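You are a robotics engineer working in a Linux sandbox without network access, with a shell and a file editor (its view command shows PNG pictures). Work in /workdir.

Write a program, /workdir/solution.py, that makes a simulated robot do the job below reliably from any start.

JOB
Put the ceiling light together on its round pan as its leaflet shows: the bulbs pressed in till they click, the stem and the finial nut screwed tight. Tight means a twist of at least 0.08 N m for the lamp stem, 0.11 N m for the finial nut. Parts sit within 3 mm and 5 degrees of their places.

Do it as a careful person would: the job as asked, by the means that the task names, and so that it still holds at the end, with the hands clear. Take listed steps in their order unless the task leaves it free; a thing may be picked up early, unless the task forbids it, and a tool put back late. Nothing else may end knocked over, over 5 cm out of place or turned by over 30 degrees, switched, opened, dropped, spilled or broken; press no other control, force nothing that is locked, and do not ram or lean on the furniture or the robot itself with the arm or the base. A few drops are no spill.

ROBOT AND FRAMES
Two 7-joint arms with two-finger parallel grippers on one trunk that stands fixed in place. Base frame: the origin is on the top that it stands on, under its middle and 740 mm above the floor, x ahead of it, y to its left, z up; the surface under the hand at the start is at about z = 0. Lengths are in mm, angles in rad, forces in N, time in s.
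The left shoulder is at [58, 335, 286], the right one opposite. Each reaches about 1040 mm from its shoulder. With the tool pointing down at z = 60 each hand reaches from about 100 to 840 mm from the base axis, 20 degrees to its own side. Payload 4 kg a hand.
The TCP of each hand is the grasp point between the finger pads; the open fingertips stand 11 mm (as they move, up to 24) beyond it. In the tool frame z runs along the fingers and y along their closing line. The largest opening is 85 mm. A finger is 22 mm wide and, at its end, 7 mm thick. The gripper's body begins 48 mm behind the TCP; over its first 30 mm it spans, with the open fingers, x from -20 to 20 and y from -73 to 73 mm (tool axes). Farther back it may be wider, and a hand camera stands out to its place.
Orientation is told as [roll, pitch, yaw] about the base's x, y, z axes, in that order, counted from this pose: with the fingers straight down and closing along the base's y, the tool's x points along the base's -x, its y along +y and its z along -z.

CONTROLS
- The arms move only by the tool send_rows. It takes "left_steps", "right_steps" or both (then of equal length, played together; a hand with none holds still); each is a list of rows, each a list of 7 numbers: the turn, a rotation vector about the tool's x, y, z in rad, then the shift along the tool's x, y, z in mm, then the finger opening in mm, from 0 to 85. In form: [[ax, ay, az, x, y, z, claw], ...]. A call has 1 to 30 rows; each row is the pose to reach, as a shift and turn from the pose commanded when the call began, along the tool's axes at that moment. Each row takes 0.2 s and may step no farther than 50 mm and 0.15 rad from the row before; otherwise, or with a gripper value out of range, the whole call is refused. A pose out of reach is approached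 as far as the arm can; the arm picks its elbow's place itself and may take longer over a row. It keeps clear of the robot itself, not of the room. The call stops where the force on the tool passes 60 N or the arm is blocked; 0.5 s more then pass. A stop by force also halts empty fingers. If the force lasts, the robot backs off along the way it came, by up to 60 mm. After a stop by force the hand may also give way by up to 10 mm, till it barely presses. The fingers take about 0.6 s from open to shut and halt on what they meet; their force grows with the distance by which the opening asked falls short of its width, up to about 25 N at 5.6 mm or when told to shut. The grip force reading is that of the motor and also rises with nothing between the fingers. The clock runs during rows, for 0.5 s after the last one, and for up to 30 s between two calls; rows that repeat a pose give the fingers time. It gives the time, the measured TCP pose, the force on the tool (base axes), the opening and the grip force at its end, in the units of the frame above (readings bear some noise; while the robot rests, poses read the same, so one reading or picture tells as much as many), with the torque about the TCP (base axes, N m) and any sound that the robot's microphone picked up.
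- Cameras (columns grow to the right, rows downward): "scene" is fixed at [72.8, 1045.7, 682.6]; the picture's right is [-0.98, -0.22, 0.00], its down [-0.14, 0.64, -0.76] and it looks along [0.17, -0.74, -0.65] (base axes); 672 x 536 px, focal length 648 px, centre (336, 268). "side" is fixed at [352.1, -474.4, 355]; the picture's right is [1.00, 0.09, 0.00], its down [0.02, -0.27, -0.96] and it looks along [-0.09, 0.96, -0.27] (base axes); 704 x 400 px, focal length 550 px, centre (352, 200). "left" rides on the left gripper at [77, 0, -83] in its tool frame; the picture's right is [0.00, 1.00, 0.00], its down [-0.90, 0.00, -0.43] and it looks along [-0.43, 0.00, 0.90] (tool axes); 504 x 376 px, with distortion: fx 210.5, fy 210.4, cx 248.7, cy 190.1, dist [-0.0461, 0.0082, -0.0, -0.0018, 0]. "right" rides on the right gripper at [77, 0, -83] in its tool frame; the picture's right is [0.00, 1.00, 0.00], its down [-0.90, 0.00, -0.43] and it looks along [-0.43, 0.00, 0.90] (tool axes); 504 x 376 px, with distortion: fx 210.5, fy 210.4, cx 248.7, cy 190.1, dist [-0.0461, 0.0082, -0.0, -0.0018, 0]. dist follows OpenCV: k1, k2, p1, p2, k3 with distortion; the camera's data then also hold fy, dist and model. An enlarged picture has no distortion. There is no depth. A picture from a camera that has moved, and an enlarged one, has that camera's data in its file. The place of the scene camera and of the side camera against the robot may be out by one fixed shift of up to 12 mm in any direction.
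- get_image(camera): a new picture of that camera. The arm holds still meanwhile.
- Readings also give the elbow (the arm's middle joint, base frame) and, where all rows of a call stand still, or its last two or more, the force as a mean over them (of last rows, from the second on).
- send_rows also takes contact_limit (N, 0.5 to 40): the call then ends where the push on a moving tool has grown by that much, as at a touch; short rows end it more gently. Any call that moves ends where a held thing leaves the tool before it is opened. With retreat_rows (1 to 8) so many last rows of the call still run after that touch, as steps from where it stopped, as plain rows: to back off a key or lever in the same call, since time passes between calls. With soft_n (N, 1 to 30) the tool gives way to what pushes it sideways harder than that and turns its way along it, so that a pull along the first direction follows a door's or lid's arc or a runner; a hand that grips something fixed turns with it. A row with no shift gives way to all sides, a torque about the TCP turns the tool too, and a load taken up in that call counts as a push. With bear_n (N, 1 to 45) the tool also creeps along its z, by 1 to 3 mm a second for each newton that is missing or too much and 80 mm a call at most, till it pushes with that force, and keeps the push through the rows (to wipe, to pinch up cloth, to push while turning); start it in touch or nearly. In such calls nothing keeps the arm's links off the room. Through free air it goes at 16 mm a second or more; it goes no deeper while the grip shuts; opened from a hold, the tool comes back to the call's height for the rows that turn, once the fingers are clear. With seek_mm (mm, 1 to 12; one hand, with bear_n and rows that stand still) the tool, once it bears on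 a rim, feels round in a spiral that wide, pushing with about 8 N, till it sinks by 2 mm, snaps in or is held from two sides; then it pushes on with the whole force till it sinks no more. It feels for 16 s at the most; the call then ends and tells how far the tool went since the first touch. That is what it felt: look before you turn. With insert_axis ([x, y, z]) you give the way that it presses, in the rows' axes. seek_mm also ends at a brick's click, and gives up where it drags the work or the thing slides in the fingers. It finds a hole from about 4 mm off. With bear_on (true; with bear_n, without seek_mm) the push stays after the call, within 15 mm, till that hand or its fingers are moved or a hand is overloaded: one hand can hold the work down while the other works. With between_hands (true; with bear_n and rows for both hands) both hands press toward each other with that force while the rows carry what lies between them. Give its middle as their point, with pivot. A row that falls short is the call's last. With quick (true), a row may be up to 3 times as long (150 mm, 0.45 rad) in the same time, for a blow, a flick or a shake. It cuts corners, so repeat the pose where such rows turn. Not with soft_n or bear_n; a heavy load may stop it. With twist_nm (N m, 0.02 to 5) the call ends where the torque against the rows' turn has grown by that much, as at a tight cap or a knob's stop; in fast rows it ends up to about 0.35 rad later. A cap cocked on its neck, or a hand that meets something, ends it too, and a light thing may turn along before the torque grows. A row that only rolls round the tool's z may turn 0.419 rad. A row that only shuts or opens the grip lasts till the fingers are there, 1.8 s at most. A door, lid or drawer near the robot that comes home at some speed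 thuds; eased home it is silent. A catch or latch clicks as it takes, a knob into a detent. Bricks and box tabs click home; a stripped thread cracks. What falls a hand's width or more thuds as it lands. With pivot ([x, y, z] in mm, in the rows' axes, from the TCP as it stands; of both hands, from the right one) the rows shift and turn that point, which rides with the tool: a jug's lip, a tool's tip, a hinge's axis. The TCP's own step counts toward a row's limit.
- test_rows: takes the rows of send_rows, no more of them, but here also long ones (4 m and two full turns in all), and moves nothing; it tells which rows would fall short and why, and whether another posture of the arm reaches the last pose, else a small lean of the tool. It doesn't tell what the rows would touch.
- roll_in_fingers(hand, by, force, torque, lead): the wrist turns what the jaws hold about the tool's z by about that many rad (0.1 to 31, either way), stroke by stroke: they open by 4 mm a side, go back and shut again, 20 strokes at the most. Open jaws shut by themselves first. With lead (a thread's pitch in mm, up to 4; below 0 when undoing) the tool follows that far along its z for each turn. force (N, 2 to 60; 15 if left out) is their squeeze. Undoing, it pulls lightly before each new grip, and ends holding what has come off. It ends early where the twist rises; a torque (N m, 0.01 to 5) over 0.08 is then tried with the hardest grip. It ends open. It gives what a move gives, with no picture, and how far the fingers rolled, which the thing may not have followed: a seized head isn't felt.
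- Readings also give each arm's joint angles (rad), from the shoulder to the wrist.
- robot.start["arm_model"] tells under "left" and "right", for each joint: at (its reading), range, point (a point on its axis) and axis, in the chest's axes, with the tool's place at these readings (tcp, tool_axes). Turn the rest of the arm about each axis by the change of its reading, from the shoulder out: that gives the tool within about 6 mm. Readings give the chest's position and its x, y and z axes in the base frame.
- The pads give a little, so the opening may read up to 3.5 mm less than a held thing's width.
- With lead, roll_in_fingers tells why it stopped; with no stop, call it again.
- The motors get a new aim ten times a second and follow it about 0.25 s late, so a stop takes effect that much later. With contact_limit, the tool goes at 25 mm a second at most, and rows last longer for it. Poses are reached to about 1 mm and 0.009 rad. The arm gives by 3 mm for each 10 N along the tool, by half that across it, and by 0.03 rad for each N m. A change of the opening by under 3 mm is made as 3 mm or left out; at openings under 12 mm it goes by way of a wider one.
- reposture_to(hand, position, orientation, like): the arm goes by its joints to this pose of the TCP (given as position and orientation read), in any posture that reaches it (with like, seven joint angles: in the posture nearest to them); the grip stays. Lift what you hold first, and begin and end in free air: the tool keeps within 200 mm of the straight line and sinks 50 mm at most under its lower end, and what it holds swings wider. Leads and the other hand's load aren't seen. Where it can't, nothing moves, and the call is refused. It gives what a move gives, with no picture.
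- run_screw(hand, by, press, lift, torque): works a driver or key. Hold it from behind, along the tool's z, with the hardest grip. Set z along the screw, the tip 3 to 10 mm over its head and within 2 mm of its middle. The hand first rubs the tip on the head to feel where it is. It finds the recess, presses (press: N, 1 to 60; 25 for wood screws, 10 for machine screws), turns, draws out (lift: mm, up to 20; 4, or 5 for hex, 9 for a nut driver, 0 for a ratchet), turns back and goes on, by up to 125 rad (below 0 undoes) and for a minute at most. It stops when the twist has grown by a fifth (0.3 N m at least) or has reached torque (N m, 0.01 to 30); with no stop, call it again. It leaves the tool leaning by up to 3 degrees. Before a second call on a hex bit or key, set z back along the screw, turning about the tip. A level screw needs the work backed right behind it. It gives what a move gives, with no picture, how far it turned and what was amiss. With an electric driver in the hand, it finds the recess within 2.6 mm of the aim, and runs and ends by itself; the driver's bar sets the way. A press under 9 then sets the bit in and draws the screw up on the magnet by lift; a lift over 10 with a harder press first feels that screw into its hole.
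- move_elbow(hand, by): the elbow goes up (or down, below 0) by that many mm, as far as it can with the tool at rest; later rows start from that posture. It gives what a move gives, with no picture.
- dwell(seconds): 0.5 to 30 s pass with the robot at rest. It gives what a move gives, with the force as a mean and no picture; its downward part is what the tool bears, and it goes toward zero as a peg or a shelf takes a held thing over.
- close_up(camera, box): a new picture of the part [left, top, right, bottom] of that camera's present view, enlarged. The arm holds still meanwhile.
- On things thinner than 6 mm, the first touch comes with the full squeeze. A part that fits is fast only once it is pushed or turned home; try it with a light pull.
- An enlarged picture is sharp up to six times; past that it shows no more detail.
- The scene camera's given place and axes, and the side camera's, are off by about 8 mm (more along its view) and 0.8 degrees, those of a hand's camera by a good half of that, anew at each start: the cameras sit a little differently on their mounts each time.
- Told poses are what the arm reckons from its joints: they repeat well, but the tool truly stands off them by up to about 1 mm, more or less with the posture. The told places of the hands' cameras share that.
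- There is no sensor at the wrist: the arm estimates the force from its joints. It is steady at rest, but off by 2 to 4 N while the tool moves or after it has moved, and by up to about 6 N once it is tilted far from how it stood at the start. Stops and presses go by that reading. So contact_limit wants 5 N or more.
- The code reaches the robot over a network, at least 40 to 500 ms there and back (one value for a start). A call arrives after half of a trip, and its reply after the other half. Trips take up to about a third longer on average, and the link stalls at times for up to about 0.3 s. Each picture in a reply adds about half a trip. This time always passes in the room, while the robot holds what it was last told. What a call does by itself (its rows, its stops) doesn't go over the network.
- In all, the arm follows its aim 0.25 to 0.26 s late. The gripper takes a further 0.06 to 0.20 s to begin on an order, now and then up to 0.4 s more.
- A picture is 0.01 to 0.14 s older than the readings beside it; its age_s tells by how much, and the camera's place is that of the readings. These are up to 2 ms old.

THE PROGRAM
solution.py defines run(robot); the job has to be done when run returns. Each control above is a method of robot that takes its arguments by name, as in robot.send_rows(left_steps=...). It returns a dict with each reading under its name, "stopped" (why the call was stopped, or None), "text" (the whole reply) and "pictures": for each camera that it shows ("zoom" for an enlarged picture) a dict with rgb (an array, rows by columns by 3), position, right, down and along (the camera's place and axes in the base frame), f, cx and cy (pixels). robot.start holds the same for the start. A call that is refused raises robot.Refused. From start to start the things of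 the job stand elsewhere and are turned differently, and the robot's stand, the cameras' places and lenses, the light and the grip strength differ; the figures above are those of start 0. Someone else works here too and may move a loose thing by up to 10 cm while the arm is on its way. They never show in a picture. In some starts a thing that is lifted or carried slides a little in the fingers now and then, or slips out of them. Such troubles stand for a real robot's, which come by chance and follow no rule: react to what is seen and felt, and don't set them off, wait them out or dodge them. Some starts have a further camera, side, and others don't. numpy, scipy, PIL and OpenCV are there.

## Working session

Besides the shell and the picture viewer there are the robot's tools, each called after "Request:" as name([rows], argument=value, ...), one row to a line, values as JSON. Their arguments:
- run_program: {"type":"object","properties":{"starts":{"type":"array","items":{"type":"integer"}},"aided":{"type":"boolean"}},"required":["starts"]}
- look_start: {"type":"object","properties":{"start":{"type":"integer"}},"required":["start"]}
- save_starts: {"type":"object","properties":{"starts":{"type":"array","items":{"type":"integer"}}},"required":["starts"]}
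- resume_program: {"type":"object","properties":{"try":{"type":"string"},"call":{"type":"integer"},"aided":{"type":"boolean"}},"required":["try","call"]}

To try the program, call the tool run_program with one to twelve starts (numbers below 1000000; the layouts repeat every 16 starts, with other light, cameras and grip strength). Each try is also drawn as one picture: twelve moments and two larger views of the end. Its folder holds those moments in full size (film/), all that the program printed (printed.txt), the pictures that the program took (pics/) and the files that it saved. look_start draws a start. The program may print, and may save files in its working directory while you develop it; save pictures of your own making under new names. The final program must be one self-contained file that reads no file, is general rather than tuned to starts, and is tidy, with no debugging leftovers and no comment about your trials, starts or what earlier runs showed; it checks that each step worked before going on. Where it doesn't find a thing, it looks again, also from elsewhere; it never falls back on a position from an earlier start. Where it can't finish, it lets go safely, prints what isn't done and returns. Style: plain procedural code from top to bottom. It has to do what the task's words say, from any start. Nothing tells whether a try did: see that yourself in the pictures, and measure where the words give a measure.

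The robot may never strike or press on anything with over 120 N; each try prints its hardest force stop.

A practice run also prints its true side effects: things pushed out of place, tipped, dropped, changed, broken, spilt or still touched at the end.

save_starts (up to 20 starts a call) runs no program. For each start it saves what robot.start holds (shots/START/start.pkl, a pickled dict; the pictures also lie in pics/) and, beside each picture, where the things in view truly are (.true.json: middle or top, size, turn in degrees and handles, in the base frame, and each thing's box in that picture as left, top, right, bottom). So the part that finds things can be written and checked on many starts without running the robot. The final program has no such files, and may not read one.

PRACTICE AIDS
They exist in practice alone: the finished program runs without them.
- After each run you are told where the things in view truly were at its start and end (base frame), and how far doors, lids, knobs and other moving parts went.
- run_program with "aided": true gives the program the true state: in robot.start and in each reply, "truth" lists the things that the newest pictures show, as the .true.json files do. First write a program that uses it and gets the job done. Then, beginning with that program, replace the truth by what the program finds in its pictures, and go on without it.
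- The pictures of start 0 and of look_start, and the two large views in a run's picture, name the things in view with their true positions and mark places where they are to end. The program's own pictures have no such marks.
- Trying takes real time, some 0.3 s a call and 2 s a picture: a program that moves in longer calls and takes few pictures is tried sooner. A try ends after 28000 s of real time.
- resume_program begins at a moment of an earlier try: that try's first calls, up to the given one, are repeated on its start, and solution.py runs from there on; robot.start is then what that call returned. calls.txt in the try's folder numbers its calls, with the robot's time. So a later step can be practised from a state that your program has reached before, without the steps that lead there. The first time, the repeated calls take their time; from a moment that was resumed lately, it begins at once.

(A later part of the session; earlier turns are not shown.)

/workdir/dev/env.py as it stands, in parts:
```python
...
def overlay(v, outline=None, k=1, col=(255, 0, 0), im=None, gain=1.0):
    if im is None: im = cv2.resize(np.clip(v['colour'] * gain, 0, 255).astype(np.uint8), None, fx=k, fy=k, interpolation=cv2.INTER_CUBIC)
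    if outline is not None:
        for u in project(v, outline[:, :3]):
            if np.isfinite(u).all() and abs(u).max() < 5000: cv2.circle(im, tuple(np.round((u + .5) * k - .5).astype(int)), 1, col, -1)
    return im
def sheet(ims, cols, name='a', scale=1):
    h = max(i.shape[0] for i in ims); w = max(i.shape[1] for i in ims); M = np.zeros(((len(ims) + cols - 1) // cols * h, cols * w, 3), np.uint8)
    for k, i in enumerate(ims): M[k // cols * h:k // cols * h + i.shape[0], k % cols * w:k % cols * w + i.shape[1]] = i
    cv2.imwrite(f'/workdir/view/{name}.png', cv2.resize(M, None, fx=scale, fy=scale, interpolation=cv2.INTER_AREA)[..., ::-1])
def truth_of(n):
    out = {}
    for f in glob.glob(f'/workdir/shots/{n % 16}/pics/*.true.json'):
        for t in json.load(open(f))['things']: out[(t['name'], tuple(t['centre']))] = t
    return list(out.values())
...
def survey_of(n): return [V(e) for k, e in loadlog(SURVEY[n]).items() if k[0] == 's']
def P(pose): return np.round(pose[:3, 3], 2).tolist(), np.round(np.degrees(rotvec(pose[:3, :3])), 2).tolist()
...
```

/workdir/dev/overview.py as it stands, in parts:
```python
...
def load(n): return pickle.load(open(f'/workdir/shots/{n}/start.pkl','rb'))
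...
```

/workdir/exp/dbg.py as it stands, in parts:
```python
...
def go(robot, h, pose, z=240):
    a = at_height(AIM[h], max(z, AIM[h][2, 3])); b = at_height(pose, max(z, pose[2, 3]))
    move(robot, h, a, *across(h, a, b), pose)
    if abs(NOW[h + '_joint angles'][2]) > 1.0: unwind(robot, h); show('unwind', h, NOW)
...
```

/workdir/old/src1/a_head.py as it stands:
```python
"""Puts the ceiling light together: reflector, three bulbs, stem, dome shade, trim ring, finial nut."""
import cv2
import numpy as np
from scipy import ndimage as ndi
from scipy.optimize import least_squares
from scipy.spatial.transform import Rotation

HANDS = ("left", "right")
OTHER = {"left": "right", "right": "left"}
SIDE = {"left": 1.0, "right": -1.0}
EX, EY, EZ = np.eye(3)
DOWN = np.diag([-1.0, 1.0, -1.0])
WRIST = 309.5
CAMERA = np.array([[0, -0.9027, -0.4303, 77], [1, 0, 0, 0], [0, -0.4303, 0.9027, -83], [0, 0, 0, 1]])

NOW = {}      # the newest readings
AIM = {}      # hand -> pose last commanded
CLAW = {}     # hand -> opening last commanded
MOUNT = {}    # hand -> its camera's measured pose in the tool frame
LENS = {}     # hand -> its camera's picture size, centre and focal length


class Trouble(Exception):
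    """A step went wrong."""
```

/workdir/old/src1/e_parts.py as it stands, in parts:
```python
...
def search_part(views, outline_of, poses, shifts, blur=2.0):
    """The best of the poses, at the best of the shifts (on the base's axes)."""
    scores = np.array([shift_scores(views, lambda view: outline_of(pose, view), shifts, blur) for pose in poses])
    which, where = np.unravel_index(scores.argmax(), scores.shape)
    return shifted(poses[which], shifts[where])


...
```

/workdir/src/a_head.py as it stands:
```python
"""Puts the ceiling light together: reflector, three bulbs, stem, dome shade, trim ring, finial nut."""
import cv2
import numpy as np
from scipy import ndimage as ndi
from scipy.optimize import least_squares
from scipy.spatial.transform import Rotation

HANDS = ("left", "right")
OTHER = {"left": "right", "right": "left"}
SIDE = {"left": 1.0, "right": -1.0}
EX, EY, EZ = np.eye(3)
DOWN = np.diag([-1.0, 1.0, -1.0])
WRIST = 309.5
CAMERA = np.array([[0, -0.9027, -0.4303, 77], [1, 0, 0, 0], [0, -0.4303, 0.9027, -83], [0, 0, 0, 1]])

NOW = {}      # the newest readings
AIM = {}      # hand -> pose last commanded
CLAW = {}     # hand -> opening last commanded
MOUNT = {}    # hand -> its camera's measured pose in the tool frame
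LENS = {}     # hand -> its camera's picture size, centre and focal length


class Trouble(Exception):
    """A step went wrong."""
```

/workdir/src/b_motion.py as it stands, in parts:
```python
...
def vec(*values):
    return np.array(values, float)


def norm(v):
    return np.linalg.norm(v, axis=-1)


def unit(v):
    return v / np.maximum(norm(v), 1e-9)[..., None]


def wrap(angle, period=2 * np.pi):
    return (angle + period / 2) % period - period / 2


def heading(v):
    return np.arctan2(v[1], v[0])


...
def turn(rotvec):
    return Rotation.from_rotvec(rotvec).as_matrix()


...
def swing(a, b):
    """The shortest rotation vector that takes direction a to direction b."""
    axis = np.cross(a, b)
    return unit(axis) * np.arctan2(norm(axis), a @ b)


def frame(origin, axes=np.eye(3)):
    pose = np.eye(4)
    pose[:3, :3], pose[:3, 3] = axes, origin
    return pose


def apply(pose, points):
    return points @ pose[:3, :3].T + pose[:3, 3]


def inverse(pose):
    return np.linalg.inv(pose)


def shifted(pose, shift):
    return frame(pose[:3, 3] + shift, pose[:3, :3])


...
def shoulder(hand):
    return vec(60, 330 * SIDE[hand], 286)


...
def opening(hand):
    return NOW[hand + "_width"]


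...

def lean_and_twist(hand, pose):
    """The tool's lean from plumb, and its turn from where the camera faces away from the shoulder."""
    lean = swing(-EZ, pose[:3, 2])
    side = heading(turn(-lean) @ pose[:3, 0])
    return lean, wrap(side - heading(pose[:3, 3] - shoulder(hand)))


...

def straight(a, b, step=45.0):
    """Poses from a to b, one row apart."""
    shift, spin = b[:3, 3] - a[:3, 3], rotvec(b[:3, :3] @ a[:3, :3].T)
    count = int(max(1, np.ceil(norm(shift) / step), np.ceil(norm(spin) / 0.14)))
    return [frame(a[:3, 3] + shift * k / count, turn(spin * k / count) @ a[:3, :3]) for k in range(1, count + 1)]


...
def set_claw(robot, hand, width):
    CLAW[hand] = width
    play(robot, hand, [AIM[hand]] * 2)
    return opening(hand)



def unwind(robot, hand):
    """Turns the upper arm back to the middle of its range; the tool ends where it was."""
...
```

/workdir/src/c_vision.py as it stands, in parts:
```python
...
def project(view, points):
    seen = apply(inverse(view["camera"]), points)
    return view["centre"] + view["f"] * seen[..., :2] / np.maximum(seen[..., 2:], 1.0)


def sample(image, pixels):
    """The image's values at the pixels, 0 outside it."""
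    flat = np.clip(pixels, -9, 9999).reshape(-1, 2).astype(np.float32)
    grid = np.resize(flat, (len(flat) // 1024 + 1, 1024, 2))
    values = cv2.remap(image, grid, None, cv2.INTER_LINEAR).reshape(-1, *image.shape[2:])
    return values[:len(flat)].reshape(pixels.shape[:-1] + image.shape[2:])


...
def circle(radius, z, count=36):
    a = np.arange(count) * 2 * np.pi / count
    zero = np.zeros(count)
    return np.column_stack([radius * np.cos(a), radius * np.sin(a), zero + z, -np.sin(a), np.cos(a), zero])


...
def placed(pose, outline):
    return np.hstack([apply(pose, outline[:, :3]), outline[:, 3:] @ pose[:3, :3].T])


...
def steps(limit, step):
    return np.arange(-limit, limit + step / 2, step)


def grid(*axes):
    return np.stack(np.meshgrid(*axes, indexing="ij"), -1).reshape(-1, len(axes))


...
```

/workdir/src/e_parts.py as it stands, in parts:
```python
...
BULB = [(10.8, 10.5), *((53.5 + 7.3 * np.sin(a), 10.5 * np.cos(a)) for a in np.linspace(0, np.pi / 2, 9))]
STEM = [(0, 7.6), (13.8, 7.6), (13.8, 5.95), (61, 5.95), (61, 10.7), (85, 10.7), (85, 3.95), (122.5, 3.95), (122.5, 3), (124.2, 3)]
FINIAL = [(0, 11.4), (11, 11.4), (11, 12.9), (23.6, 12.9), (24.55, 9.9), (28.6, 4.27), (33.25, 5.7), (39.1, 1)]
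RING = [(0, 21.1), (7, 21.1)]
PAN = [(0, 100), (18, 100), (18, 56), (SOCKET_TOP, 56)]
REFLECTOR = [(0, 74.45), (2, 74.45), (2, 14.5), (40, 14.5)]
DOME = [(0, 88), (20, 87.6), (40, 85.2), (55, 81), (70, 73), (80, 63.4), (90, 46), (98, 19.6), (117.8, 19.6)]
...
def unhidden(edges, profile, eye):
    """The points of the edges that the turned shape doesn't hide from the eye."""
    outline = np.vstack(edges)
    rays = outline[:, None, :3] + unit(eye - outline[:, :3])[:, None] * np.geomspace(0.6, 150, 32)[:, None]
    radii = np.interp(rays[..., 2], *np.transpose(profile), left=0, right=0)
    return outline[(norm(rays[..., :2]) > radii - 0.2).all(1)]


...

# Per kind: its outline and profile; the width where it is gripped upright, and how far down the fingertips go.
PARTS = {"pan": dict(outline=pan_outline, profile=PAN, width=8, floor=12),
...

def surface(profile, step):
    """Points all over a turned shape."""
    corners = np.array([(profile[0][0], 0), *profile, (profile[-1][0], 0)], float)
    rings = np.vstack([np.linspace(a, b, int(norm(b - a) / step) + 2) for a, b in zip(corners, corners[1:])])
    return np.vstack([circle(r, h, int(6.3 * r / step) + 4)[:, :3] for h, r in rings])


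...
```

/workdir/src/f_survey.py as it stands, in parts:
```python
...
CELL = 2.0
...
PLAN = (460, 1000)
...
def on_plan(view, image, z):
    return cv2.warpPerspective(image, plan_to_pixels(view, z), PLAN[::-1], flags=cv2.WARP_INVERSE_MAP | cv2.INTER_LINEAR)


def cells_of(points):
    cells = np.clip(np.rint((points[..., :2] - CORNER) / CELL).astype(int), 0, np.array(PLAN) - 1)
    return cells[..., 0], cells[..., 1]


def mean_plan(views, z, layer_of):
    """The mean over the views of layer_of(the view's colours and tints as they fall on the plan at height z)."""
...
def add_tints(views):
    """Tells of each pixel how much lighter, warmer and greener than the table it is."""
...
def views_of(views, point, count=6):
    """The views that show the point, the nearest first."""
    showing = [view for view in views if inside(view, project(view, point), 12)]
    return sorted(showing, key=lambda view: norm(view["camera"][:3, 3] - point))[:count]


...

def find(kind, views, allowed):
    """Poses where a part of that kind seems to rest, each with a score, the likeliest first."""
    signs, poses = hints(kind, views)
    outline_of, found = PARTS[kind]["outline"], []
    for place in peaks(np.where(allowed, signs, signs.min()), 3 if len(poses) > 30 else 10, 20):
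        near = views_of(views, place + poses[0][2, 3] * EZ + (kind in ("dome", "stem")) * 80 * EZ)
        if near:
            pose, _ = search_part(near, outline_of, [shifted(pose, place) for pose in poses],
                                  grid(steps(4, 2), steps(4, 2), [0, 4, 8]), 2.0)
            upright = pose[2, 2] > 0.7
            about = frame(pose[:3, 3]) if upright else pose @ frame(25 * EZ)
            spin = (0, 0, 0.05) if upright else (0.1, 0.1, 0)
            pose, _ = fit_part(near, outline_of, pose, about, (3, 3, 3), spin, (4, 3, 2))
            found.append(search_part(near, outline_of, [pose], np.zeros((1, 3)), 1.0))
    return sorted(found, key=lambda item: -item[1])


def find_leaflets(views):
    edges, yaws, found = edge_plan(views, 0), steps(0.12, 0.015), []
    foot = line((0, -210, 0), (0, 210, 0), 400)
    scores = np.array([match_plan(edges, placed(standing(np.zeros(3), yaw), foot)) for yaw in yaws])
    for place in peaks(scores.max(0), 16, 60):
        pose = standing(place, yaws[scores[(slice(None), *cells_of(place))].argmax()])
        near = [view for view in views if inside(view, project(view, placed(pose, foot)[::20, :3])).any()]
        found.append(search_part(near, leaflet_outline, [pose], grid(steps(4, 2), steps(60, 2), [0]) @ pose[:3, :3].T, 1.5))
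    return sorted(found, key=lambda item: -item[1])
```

View /workdir/view/b.png

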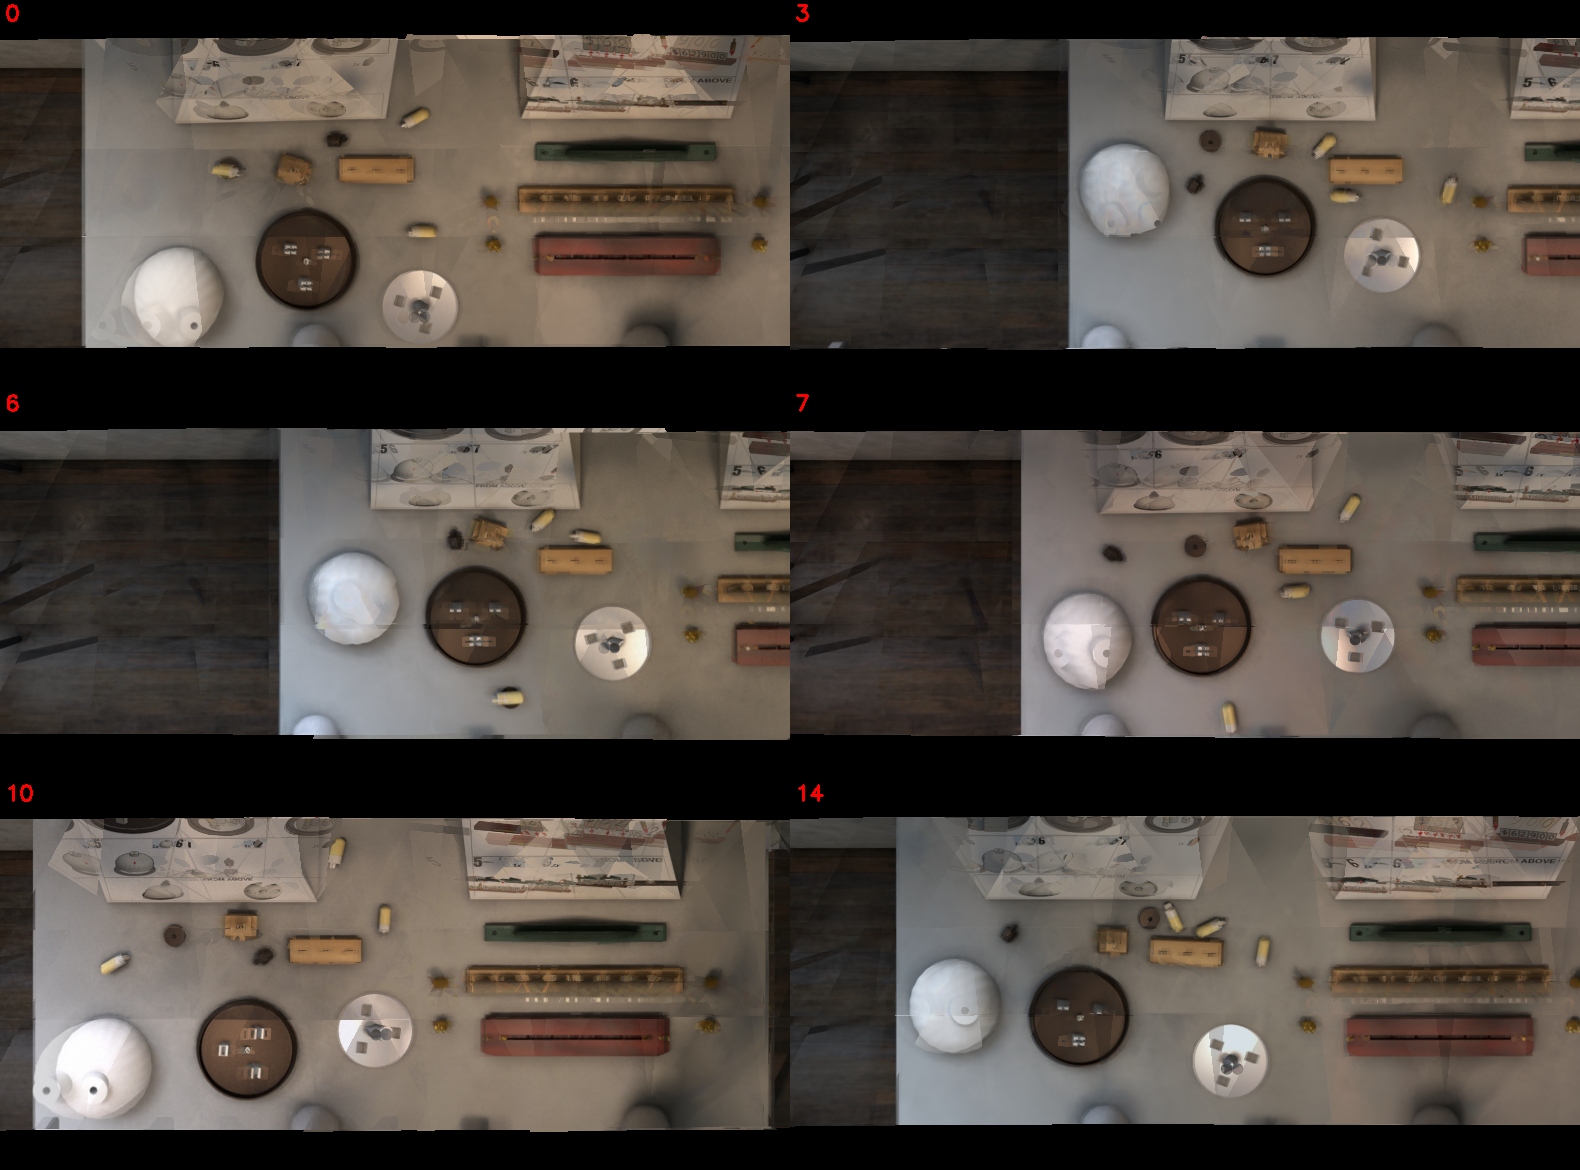

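```bash
cd /workdir && grep -h "^True\|^False" runs/019_*/log.txt runs/020_*/log.txt | cut -c1-12 | sort | uniq -c
python3 - <<'E'
import re
p='src/b_motion.py'; s=open(p).read()
s=s.replace('''def unit(v):''','''def dot(a, b):
    return (a * b).sum(-1)


def unit(v):''')
s=s.replace('return np.arctan2(v[1], v[0])','return np.arctan2(v[..., 1], v[..., 0])')
s=s.replace('return unit(axis) * np.arctan2(norm(axis), a @ b)','return unit(axis) * np.arctan2(norm(axis), dot(a, b))[..., None]')
s=s.replace('''    return frame(pose[:3, 3] + shift, pose[:3, :3])
''','''    return frame(shift) @ pose
''')
a=s.index('def lean_and_twist'); b=s.index('def straight')
s=s[:a]+'''def wrist_of(hand, pose):
    return pose[..., :3, 3] - WRIST * pose[..., :3, 2] - shoulder(hand)


def lean_and_twist(hand, pose):
    """The tool's lean from plumb, and its turn from where the camera faces away from the shoulder."""
    lean = swing(-EZ, pose[..., :3, 2])
    side = heading(dot(turn(-lean), pose[..., None, :3, 0]))
    return lean, wrap(side - heading(pose[..., :3, 3] - shoulder(hand)))


def ease(hand, poses):
    """How far the arm is from its limits at each pose: 1 is ample, under 0 is out of reach."""
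    wrist, (x, y, z) = wrist_of(hand, poses), poses[:, :3, :3].transpose(2, 0, 1)
    span, sideways = norm(wrist)[:, None], unit(np.cross(EZ, wrist))
    rise = np.arccos(np.clip((421 ** 2 + span ** 2 - 314 ** 2) / (2 * 421 * span), -1, 1))
    forearm = unit(wrist - 421 * (np.cos(rise) * unit(wrist) + np.sin(rise) * np.cross(unit(wrist), sideways)))
    hinge = np.cross(forearm, z)
    swivel = np.arccos(np.clip(dot(unit(hinge), sideways), -1, 1))
    bend = np.arctan2(norm(hinge), dot(forearm, z))
    roll, twist = np.arctan2(dot(hinge, x), -dot(hinge, y)), lean_and_twist(hand, poses)[1]
    return np.min([(span[:, 0] - SPAN[0]) / 30, (SPAN[1] - span[:, 0]) / 30, (2.0 - swivel) / 0.6, (bend - 0.15) / 0.3,
                   (1.95 - bend) / 0.3, (2.9 - np.max(np.abs([roll, twist, roll - twist]), 0)) / 0.6], 0).clip(-1, 1)


def within_reach(hand, pose):
    """The pose, drawn in or pushed out at its height till the arm can take it."""
    wrist = wrist_of(hand, pose)
    flat, (least, most) = wrist * vec(1, 1, 0), np.sqrt(np.maximum(np.square(SPAN) - wrist[2] ** 2, 0))
    return shifted(pose, unit(flat) * (np.clip(norm(flat), least, most) - norm(flat)))


'''+s[b:]
s=s.replace('''    return opening(hand)



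def unwind''','''    return opening(hand)


def unwind''')
open(p,'w').write(s)
p='src/a_head.py'; s=open(p).read()
s=s.replace("WRIST = 309.5\n","WRIST = 309.5       # from the wrist to the TCP\nSPAN = (246, 727)   # from the shoulder to the wrist\n")
s=s.replace('''LENS = {}     # hand -> its camera's picture size, centre and focal length
''','''LENS = {}     # hand -> its camera's picture size, centre and focal length
LOAD = {}     # hand -> the kind of part that it holds, and its pose in the tool frame
LOOSE = []    # the parts that lie about, each with its kind and pose
FITTED = []   # the kinds of the parts that are on the pan, each with its pose in the pan's frame
ROOM = {}     # the pan's pose, and the heights of all that is no part of the lamp
''')
s=s.replace("from scipy import ndimage as ndi\n","")
open(p,'w').write(s)
E
cat > src/g_world.py <<'E'


# ---------------------------------------------------------------- the map of the table

def seen_of(solids, occluders, eye):
    """The edges of the solids (kind, pose) that neither they nor the occluders hide from the eye."""
    edges = np.vstack([placed(pose, PARTS[kind]["outline"](apply(inverse(pose), eye))) for kind, pose in solids])
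    for kind, pose in occluders:
        edges = placed(pose, unhidden([placed(inverse(pose), edges)], PARTS[kind]["profile"], apply(inverse(pose), eye)))
    return edges


def lamp_outline(eye):
    return seen_of([("pan", np.eye(4))] + FITTED, FITTED, eye)


def part_points(kind, pose):
    return apply(pose, surface(PARTS[kind]["profile"], 1.5))


def lamp_points():
    return [part_points(kind, ROOM["pan"] @ seat) for kind, seat in [("pan", np.eye(4))] + FITTED]


def leaflet_points(pose):
    points = grid(np.arange(0, 195, 1.5), steps(212, 1.5), [0.0])
    points[:, 2] = np.minimum(265, 5 + 1.755 * points[:, 0])
    return apply(pose, points)


def trunk_points():
    column = surface([(0, 50), (240, 50)], 1.9)
    return [column + shoulder(hand) * vec(1, 1, 0) for hand in HANDS] + [column]


def raised(heights, solids):
    heights = heights.copy()
    for points in solids:
        np.maximum.at(heights, cells_of(points), points[:, 2])
    return cv2.morphologyEx(heights, cv2.MORPH_CLOSE, np.ones((2, 2)))


def swollen(heights, margin):
    return cv2.dilate(heights, cv2.getStructuringElement(cv2.MORPH_ELLIPSE, [2 * round(margin / CELL) + 1] * 2))


def heights_without(thing=None):
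    """The height of what stands on each cell."""
    if "pan" not in ROOM:
        return np.zeros(PLAN, np.float32)
    return raised(ROOM["clutter"], lamp_points() + [part_points(*other.values()) for other in LOOSE if other is not thing])


def clutter_heights(views, known):
    """Heights of what looks unlike the table from every side and is none of the known solids."""
    for view in views:
        tint, unknown = view["tint"], np.ones(view["colour"].shape[:2], np.uint8)
        for points in known:
            pixels = np.clip(project(view, points[::len(points) // 2000 + 1]), -9999, 9999)
            cv2.fillConvexPoly(unknown, cv2.convexHull(pixels.astype(np.int32)), 0)
        sharp = cv2.morphologyEx(tint[..., 0], cv2.MORPH_GRADIENT, np.ones((3, 3))) > 0.25
        odd = ((norm(tint[..., 1:] * vec(1, 2)) > 0.25) | (tint[..., 0] < -0.85) | sharp).astype(np.uint8)
        odd, unknown = cv2.morphologyEx(odd, cv2.MORPH_CLOSE, np.ones((9, 9))), cv2.erode(unknown, np.ones((11, 11)))
        view["odd"] = np.dstack([odd * unknown, unknown]).astype(np.float32)
    heights, solid, levels = np.zeros(PLAN, np.float32), np.ones(PLAN, bool), (2, 8, 14, 20, 27, 35, 45, 60, 80, 100)
    for z, top in zip(levels, levels[1:]):
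        odd, unknown = mean_plan(views, z, lambda view: on_plan(view, view["odd"], z)).transpose(2, 0, 1)
        solid &= odd > 0.85 * unknown + 0.02
        heights[solid] = top
    return cv2.morphologyEx(heights, cv2.MORPH_OPEN, np.ones((3, 3)))


def best_finds(kind, views, count, allowed):
    """Up to count good finds of that kind that don't overlap."""
    poses = []
    for pose, score in find(kind, views, allowed):
        if score > PARTS[kind]["score"] and all(norm(middle(kind, pose) - middle(kind, other)) > 19 for other in poses):
            poses.append(pose)
    return poses[:count]


def find_pan(views):
    poses = best_finds("pan", views, 1, np.ones(PLAN, bool))
    if not poses:
        raise Trouble("the pan wasn't seen")
    ROOM["pan"] = poses[0]


def map_table(views, wanted):
    """Finds the pan, the wanted parts and whatever else is in the way."""
    find_pan(views)
    fixed, LOOSE[:] = trunk_points() + [leaflet_points(pose) for pose in find_leaflets(views)], []
    for kind in sorted(set(wanted), key=list(PARTS).index):
        taken = [part_points(*thing.values()) for thing in LOOSE if (kind, thing["kind"]) != ("ring", "bulb")]
        allowed = raised(np.zeros(PLAN, np.float32), fixed + taken + lamp_points()[1:]) < (4 if kind == "ring" else 15)
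        LOOSE.extend({"kind": kind, "pose": pose} for pose in best_finds(kind, views, wanted.count(kind), allowed))
    known = fixed + lamp_points() + [part_points(*thing.values()) for thing in LOOSE]
    ROOM["clutter"] = raised(clutter_heights(views, known), fixed)
E
python3 - <<'E'
p='/workdir/src/e_parts.py'; s=open(p).read()
a=s.index('# Per kind: its outline'); b=s.index('def surface')
s=s[:a]+'''# Per kind: its outline and profile, and the least score of a find; gripped upright, its width and how far down the tips go.
PARTS = {"pan": dict(outline=pan_outline, profile=PAN, score=0.36),
         "reflector": dict(outline=reflector_outline, profile=REFLECTOR, score=0.4, width=29, floor=23.5),
         "dome": dict(outline=dome_outline, profile=DOME, score=0.45, width=39, floor=100),
         "stem": dict(outline=stem_outline, profile=STEM, score=0.3, width=22.5, floor=62),
         "bulb": dict(outline=bulb_outline, profile=[(0, 7), (10.8, 7), *BULB], score=0.3, width=21, floor=34),
         "finial": dict(outline=finial_outline, profile=FINIAL, score=0.33, width=26, floor=11.5),
         "ring": dict(outline=ring_outline, profile=RING, score=0.33, width=42, floor=1)}


def length_of(kind):
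    return PARTS[kind]["profile"][-1][0]


def radius_of(kind):
    return max(radius for _, radius in PARTS[kind]["profile"])


def middle(kind, pose):
    return apply(pose, length_of(kind) / 2 * EZ)


'''+s[b:]
open(p,'w').write(s)
p='/workdir/src/f_survey.py'; s=open(p).read()
s=s.replace('''def find(kind, views, allowed):''','''def right_colour(kind, pose, views):
    """Bulbs are pale yellow; the ring and the nut are dark bronze."""
    if kind not in ("bulb", "finial", "ring"):
        return True
    spots = placed(pose, circle(*{"bulb": (4, 43), "finial": (5, 14), "ring": (17, 7)}[kind], 12))[:, :3]
    light, warm, green = np.median(np.vstack([sample(view["tint"], project(view, spots)) for view in views]), 0)
    return light > -0.3 and warm < 0.7 and green > 0 if kind == "bulb" else light < -0.25 and 0.03 < warm < 0.55 and green < 0.08


def find(kind, views, allowed):''')
s=s.replace('outline_of, found = PARTS[kind]["outline"], []','outline_of, found = lamp_outline if kind == "pan" else PARTS[kind]["outline"], []')
s=s.replace('''            found.append(search_part(near, outline_of, [pose], np.zeros((1, 3)), 1.0))
''','''            if right_colour(kind, pose, near):
                found.append(search_part(near, outline_of, [pose], np.zeros((1, 3)), 1.0))
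''')
s=s.replace('''        found.append(search_part(near, leaflet_outline, [pose], grid(steps(4, 2), steps(60, 2), [0]) @ pose[:3, :3].T, 1.5))
    return sorted(found, key=lambda item: -item[1])''','''        found.append(search_part(near, leaflet_outline, [pose], grid(steps(4, 2), steps(60, 2), [0]) @ pose[:3, :3].T, 1.5))
    return [pose for pose, score in found
            if score > 0.57 and all(score >= rival or norm(pose[:3, 3] - other[:3, 3]) > 300 for other, rival in found)]''')
open(p,'w').write(s)
E
cat > dev/map1.py <<'E'
exec(open('/workdir/dev/env.py').read())
import time
NAMES = dict(pan='lamp pan', reflector='reflector', bulb='light bulb', stem='lamp stem', dome='dome shade', ring='trim ring', finial='finial nut')
W = ['reflector'] + ['bulb'] * 3 + ['stem', 'dome', 'ring', 'finial']
for n in map(int, sys.argv[1:]):
    vs = survey_of(n); t0 = time.time(); add_tints(vs); T = truth_of(n); map_table(vs, W); s = ''
    for th in LOOSE:
        c = middle(*th.values()); d = min(norm(c[:2] - t['centre'][:2]) for t in T if t['name'] == NAMES[th['kind']]); s += f" {th['kind'][:3]} {d:.1f}"
    print(n, round(time.time() - t0), len(LOOSE), s, flush=True)
    pickle.dump((dict(ROOM), list(LOOSE)), open(f'/tmp/world{n}.pkl', 'wb'))
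E
export OMP_NUM_THREADS=1; (python3 dev/map1.py 0 1 2 3 4 5 6 7 > /tmp/m0.txt 2>&1 & python3 dev/map1.py 8 9 10 11 12 13 14 15 > /tmp/m1.txt 2>&1; wait); cat /tmp/m0.txt /tmp/m1.txt
```

```text
     18 True left [[
     18 True right [
0 30 8  ref 2.0 dom 1.5 ste 2.4 bul 2.2 bul 1.9 bul 2.2 fin 2.3 rin 2.6
1 29 8  ref 1.1 dom 0.4 ste 941.3 bul 0.9 bul 1.2 bul 1.5 fin 1.1 rin 0.7
2 28 8  ref 1.7 dom 0.9 ste 0.8 bul 0.9 bul 0.8 bul 1.5 fin 1.1 rin 1.1
3 29 8  ref 1.2 dom 0.5 ste 0.4 bul 0.7 bul 0.9 bul 0.9 fin 1.0 rin 0.6
4 34 8  ref 0.7 dom 1.3 ste 0.8 bul 0.8 bul 0.7 bul 0.3 fin 0.5 rin 0.7
5 32 8  ref 1.4 dom 1.0 ste 1.6 bul 1.3 bul 1.1 bul 1.6 fin 1.6 rin 1.2
6 29 8  ref 0.6 dom 0.6 ste 0.9 bul 1.8 bul 1.0 bul 0.6 fin 0.7 rin 0.9
7 29 8  ref 1.1 dom 1.3 ste 1.6 bul 2.5 bul 1.4 bul 1.2 fin 2.0 rin 1.4
8 28 8  ref 0.2 dom 1.1 ste 0.4 bul 0.8 bul 0.4 bul 0.3 fin 1.2 rin 1.4
9 29 8  ref 0.9 dom 1.4 ste 1.6 bul 1.8 bul 1.6 bul 1.6 fin 1.5 rin 1.9
10 31 8  ref 0.6 dom 1.1 ste 1.1 bul 0.7 bul 0.5 bul 0.6 fin 0.7 rin 0.5
11 29 8  ref 0.6 dom 0.4 ste 0.5 bul 0.2 bul 0.2 bul 0.4 fin 0.9 rin 0.3
12 31 8  ref 0.3 dom 1.1 ste 1.1 bul 1.2 bul 0.9 bul 0.1 fin 1.1 rin 1.2
13 29 8  ref 1.1 dom 0.5 ste 0.5 bul 1.7 bul 1.9 bul 3.7 fin 0.3 rin 0.6
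14 35 8  ref 0.9 dom 0.7 ste 0.0 bul 0.8 bul 0.6 bul 0.4 fin 0.1 rin 0.6
15 29 8  ref 2.2 dom 1.1 ste 2.4 bul 2.9 bul 3.6 bul 2.7 fin 2.3 rin 1.9
```

```bash
cd /workdir && cat > dev/t.py <<'E'
exec(open('/workdir/dev/env.py').read())
for n in (1, 0, 5, 9):
    vs = survey_of(n); add_tints(vs)
    for p, s in find('stem', vs, np.ones(PLAN, bool))[:3]:
        near = views_of(vs, apply(p, 70 * EZ)); spots = placed(p, circle(3, 68, 12))[:, :3]
        print(n, P(p)[0], round(s, 2), np.median(np.vstack([sample(v['tint'], project(v, spots)) for v in near]), 0))
E
python3 dev/t.py; cat > dev/map2.py <<'E'
exec(open('/workdir/dev/env.py').read())
ims = []
for n in map(int, sys.argv[1:]):
    r, l = pickle.load(open(f'/tmp/world{n}.pkl', 'rb')); ROOM.update(r); LOOSE[:] = l
    h = heights_without()[::-1, ::-1][30:440, :790]
    im = cv2.applyColorMap(np.clip(h * 2.2, 0, 255).astype(np.uint8), cv2.COLORMAP_TURBO)[..., ::-1].copy(); im[h == 0] = 255
    cv2.putText(im, str(n), (5, 20), 0, .7, (255, 0, 0), 2); ims.append(im)
sheet(ims, 2)
E
python3 dev/map2.py 0 3 6 7 10 14
```

```text
1 [356.38, -865.09, -27.71] 0.45 [-0.9   1.19  0.24]
1 [464.02, 71.1, 6.65] 0.41 [-0.35  0.15  0.01]
1 [354.6, -805.73, 40.38] 0.22 [-0.85  0.85  0.14]
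0 [421.11, 373.82, 5.92] 0.45 [-0.25  0.05  0.  ]
0 [587.75, -275.07, 7.66] 0.22 [0.14 0.01 0.01]
0 [599.69, 976.25, 9.13] 0.21 [-1.82  0.31  0.01]
5 [432.74, 426.6, 6.04] 0.43 [-0.42  0.07  0.01]
5 [593.39, 616.79, 12.48] 0.18 [-0.04 -0.02  0.01]
5 [451.12, 742.88, 8.74] 0.17 [-1.26  0.06 -0.02]
9 [472.23, 339.99, 7.48] 0.41 [-0.22  0.12  0.  ]
9 [588.22, -276.22, 3.32] 0.22 [0.14 0.03 0.02]
9 [603.21, 779.97, 14.2] 0.15 [-1.71  0.3  -0.04]
```

View /workdir/view/a.png

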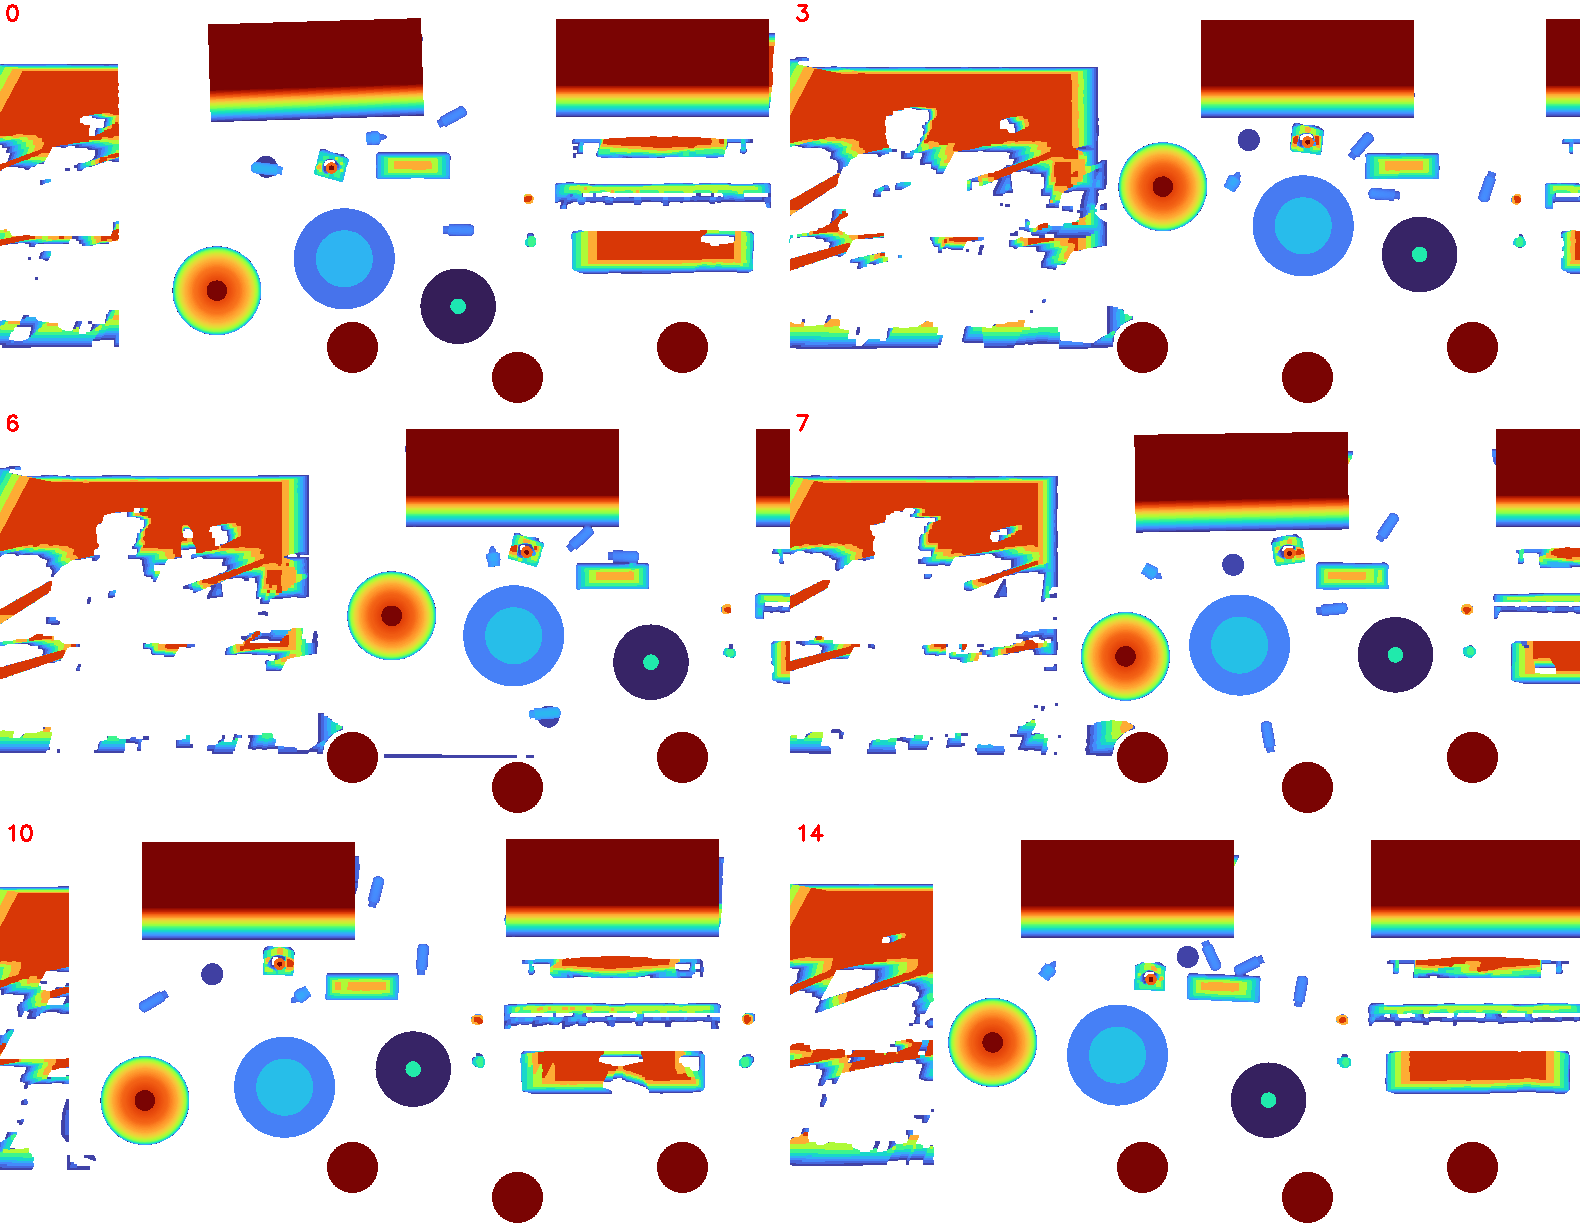

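```bash
cd /workdir && cat > dev/t.py <<'E'
exec(open('/workdir/dev/env.py').read())
vs = survey_of(3); add_tints(vs)
for v in vs[:16]: print(P(v['tool'])[0], np.median(v['tint'].reshape(-1, 3), 0), np.median(v['colour'].reshape(-1, 3), 0))
sheet([overlay(v) for v in vs[:16]], 4, scale=.5)
E
python3 dev/t.py
```

```text
[259.82, 680.29, 300.17] [-1.08  0.07 -0.01] [37.5  32.55 28.72]
[259.84, 680.18, 300.25] [-1.08  0.02  0.  ] [37.15 32.61 29.58]
[258.74, 449.82, 299.66] [-1.05  0.04 -0.01] [37.71 33.47 30.47]
[258.83, 449.99, 299.66] [ 0.05 -0.08  0.  ] [112.31 109.54 105.73]
[259.54, 225.03, 299.65] [-0.45 -0.09  0.  ] [65.43 64.36 64.62]
[259.41, 224.97, 299.58] [-0.   -0.02  0.  ] [112.8  104.52  94.43]
[258.91, -0.29, 300.29] [-0.09 -0.1   0.01] [102.53  95.07  91.77]
[258.92, -0.19, 300.28] [-0.2   0.08  0.  ] [95.09 85.2  73.07]
[479.33, 0.15, 299.56] [-0.04 -0.04  0.  ] [104.59 100.12  95.21]
[479.26, 0.14, 299.73] [0.02 0.08 0.  ] [118.56 107.31  92.84]
[478.67, 225.04, 299.75] [-0.44 -0.06  0.  ] [66.41 65.49 64.32]
[478.77, 224.85, 299.75] [0.04 0.05 0.  ] [118.47 109.    97.46]
[479.38, 450.13, 299.61] [-1.04 -0.01 -0.  ] [37.35 34.2  30.94]
[479.29, 449.96, 299.7] [-0.17 -0.05  0.  ] [92.25 87.41 80.25]
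[479.5, 679.78, 299.78] [-0.93  0.03 -0.  ] [43.74 38.42 34.5 ]
[479.52, 679.69, 299.96] [-0.85 -0.04  0.01] [44.97 41.97 38.98]
```

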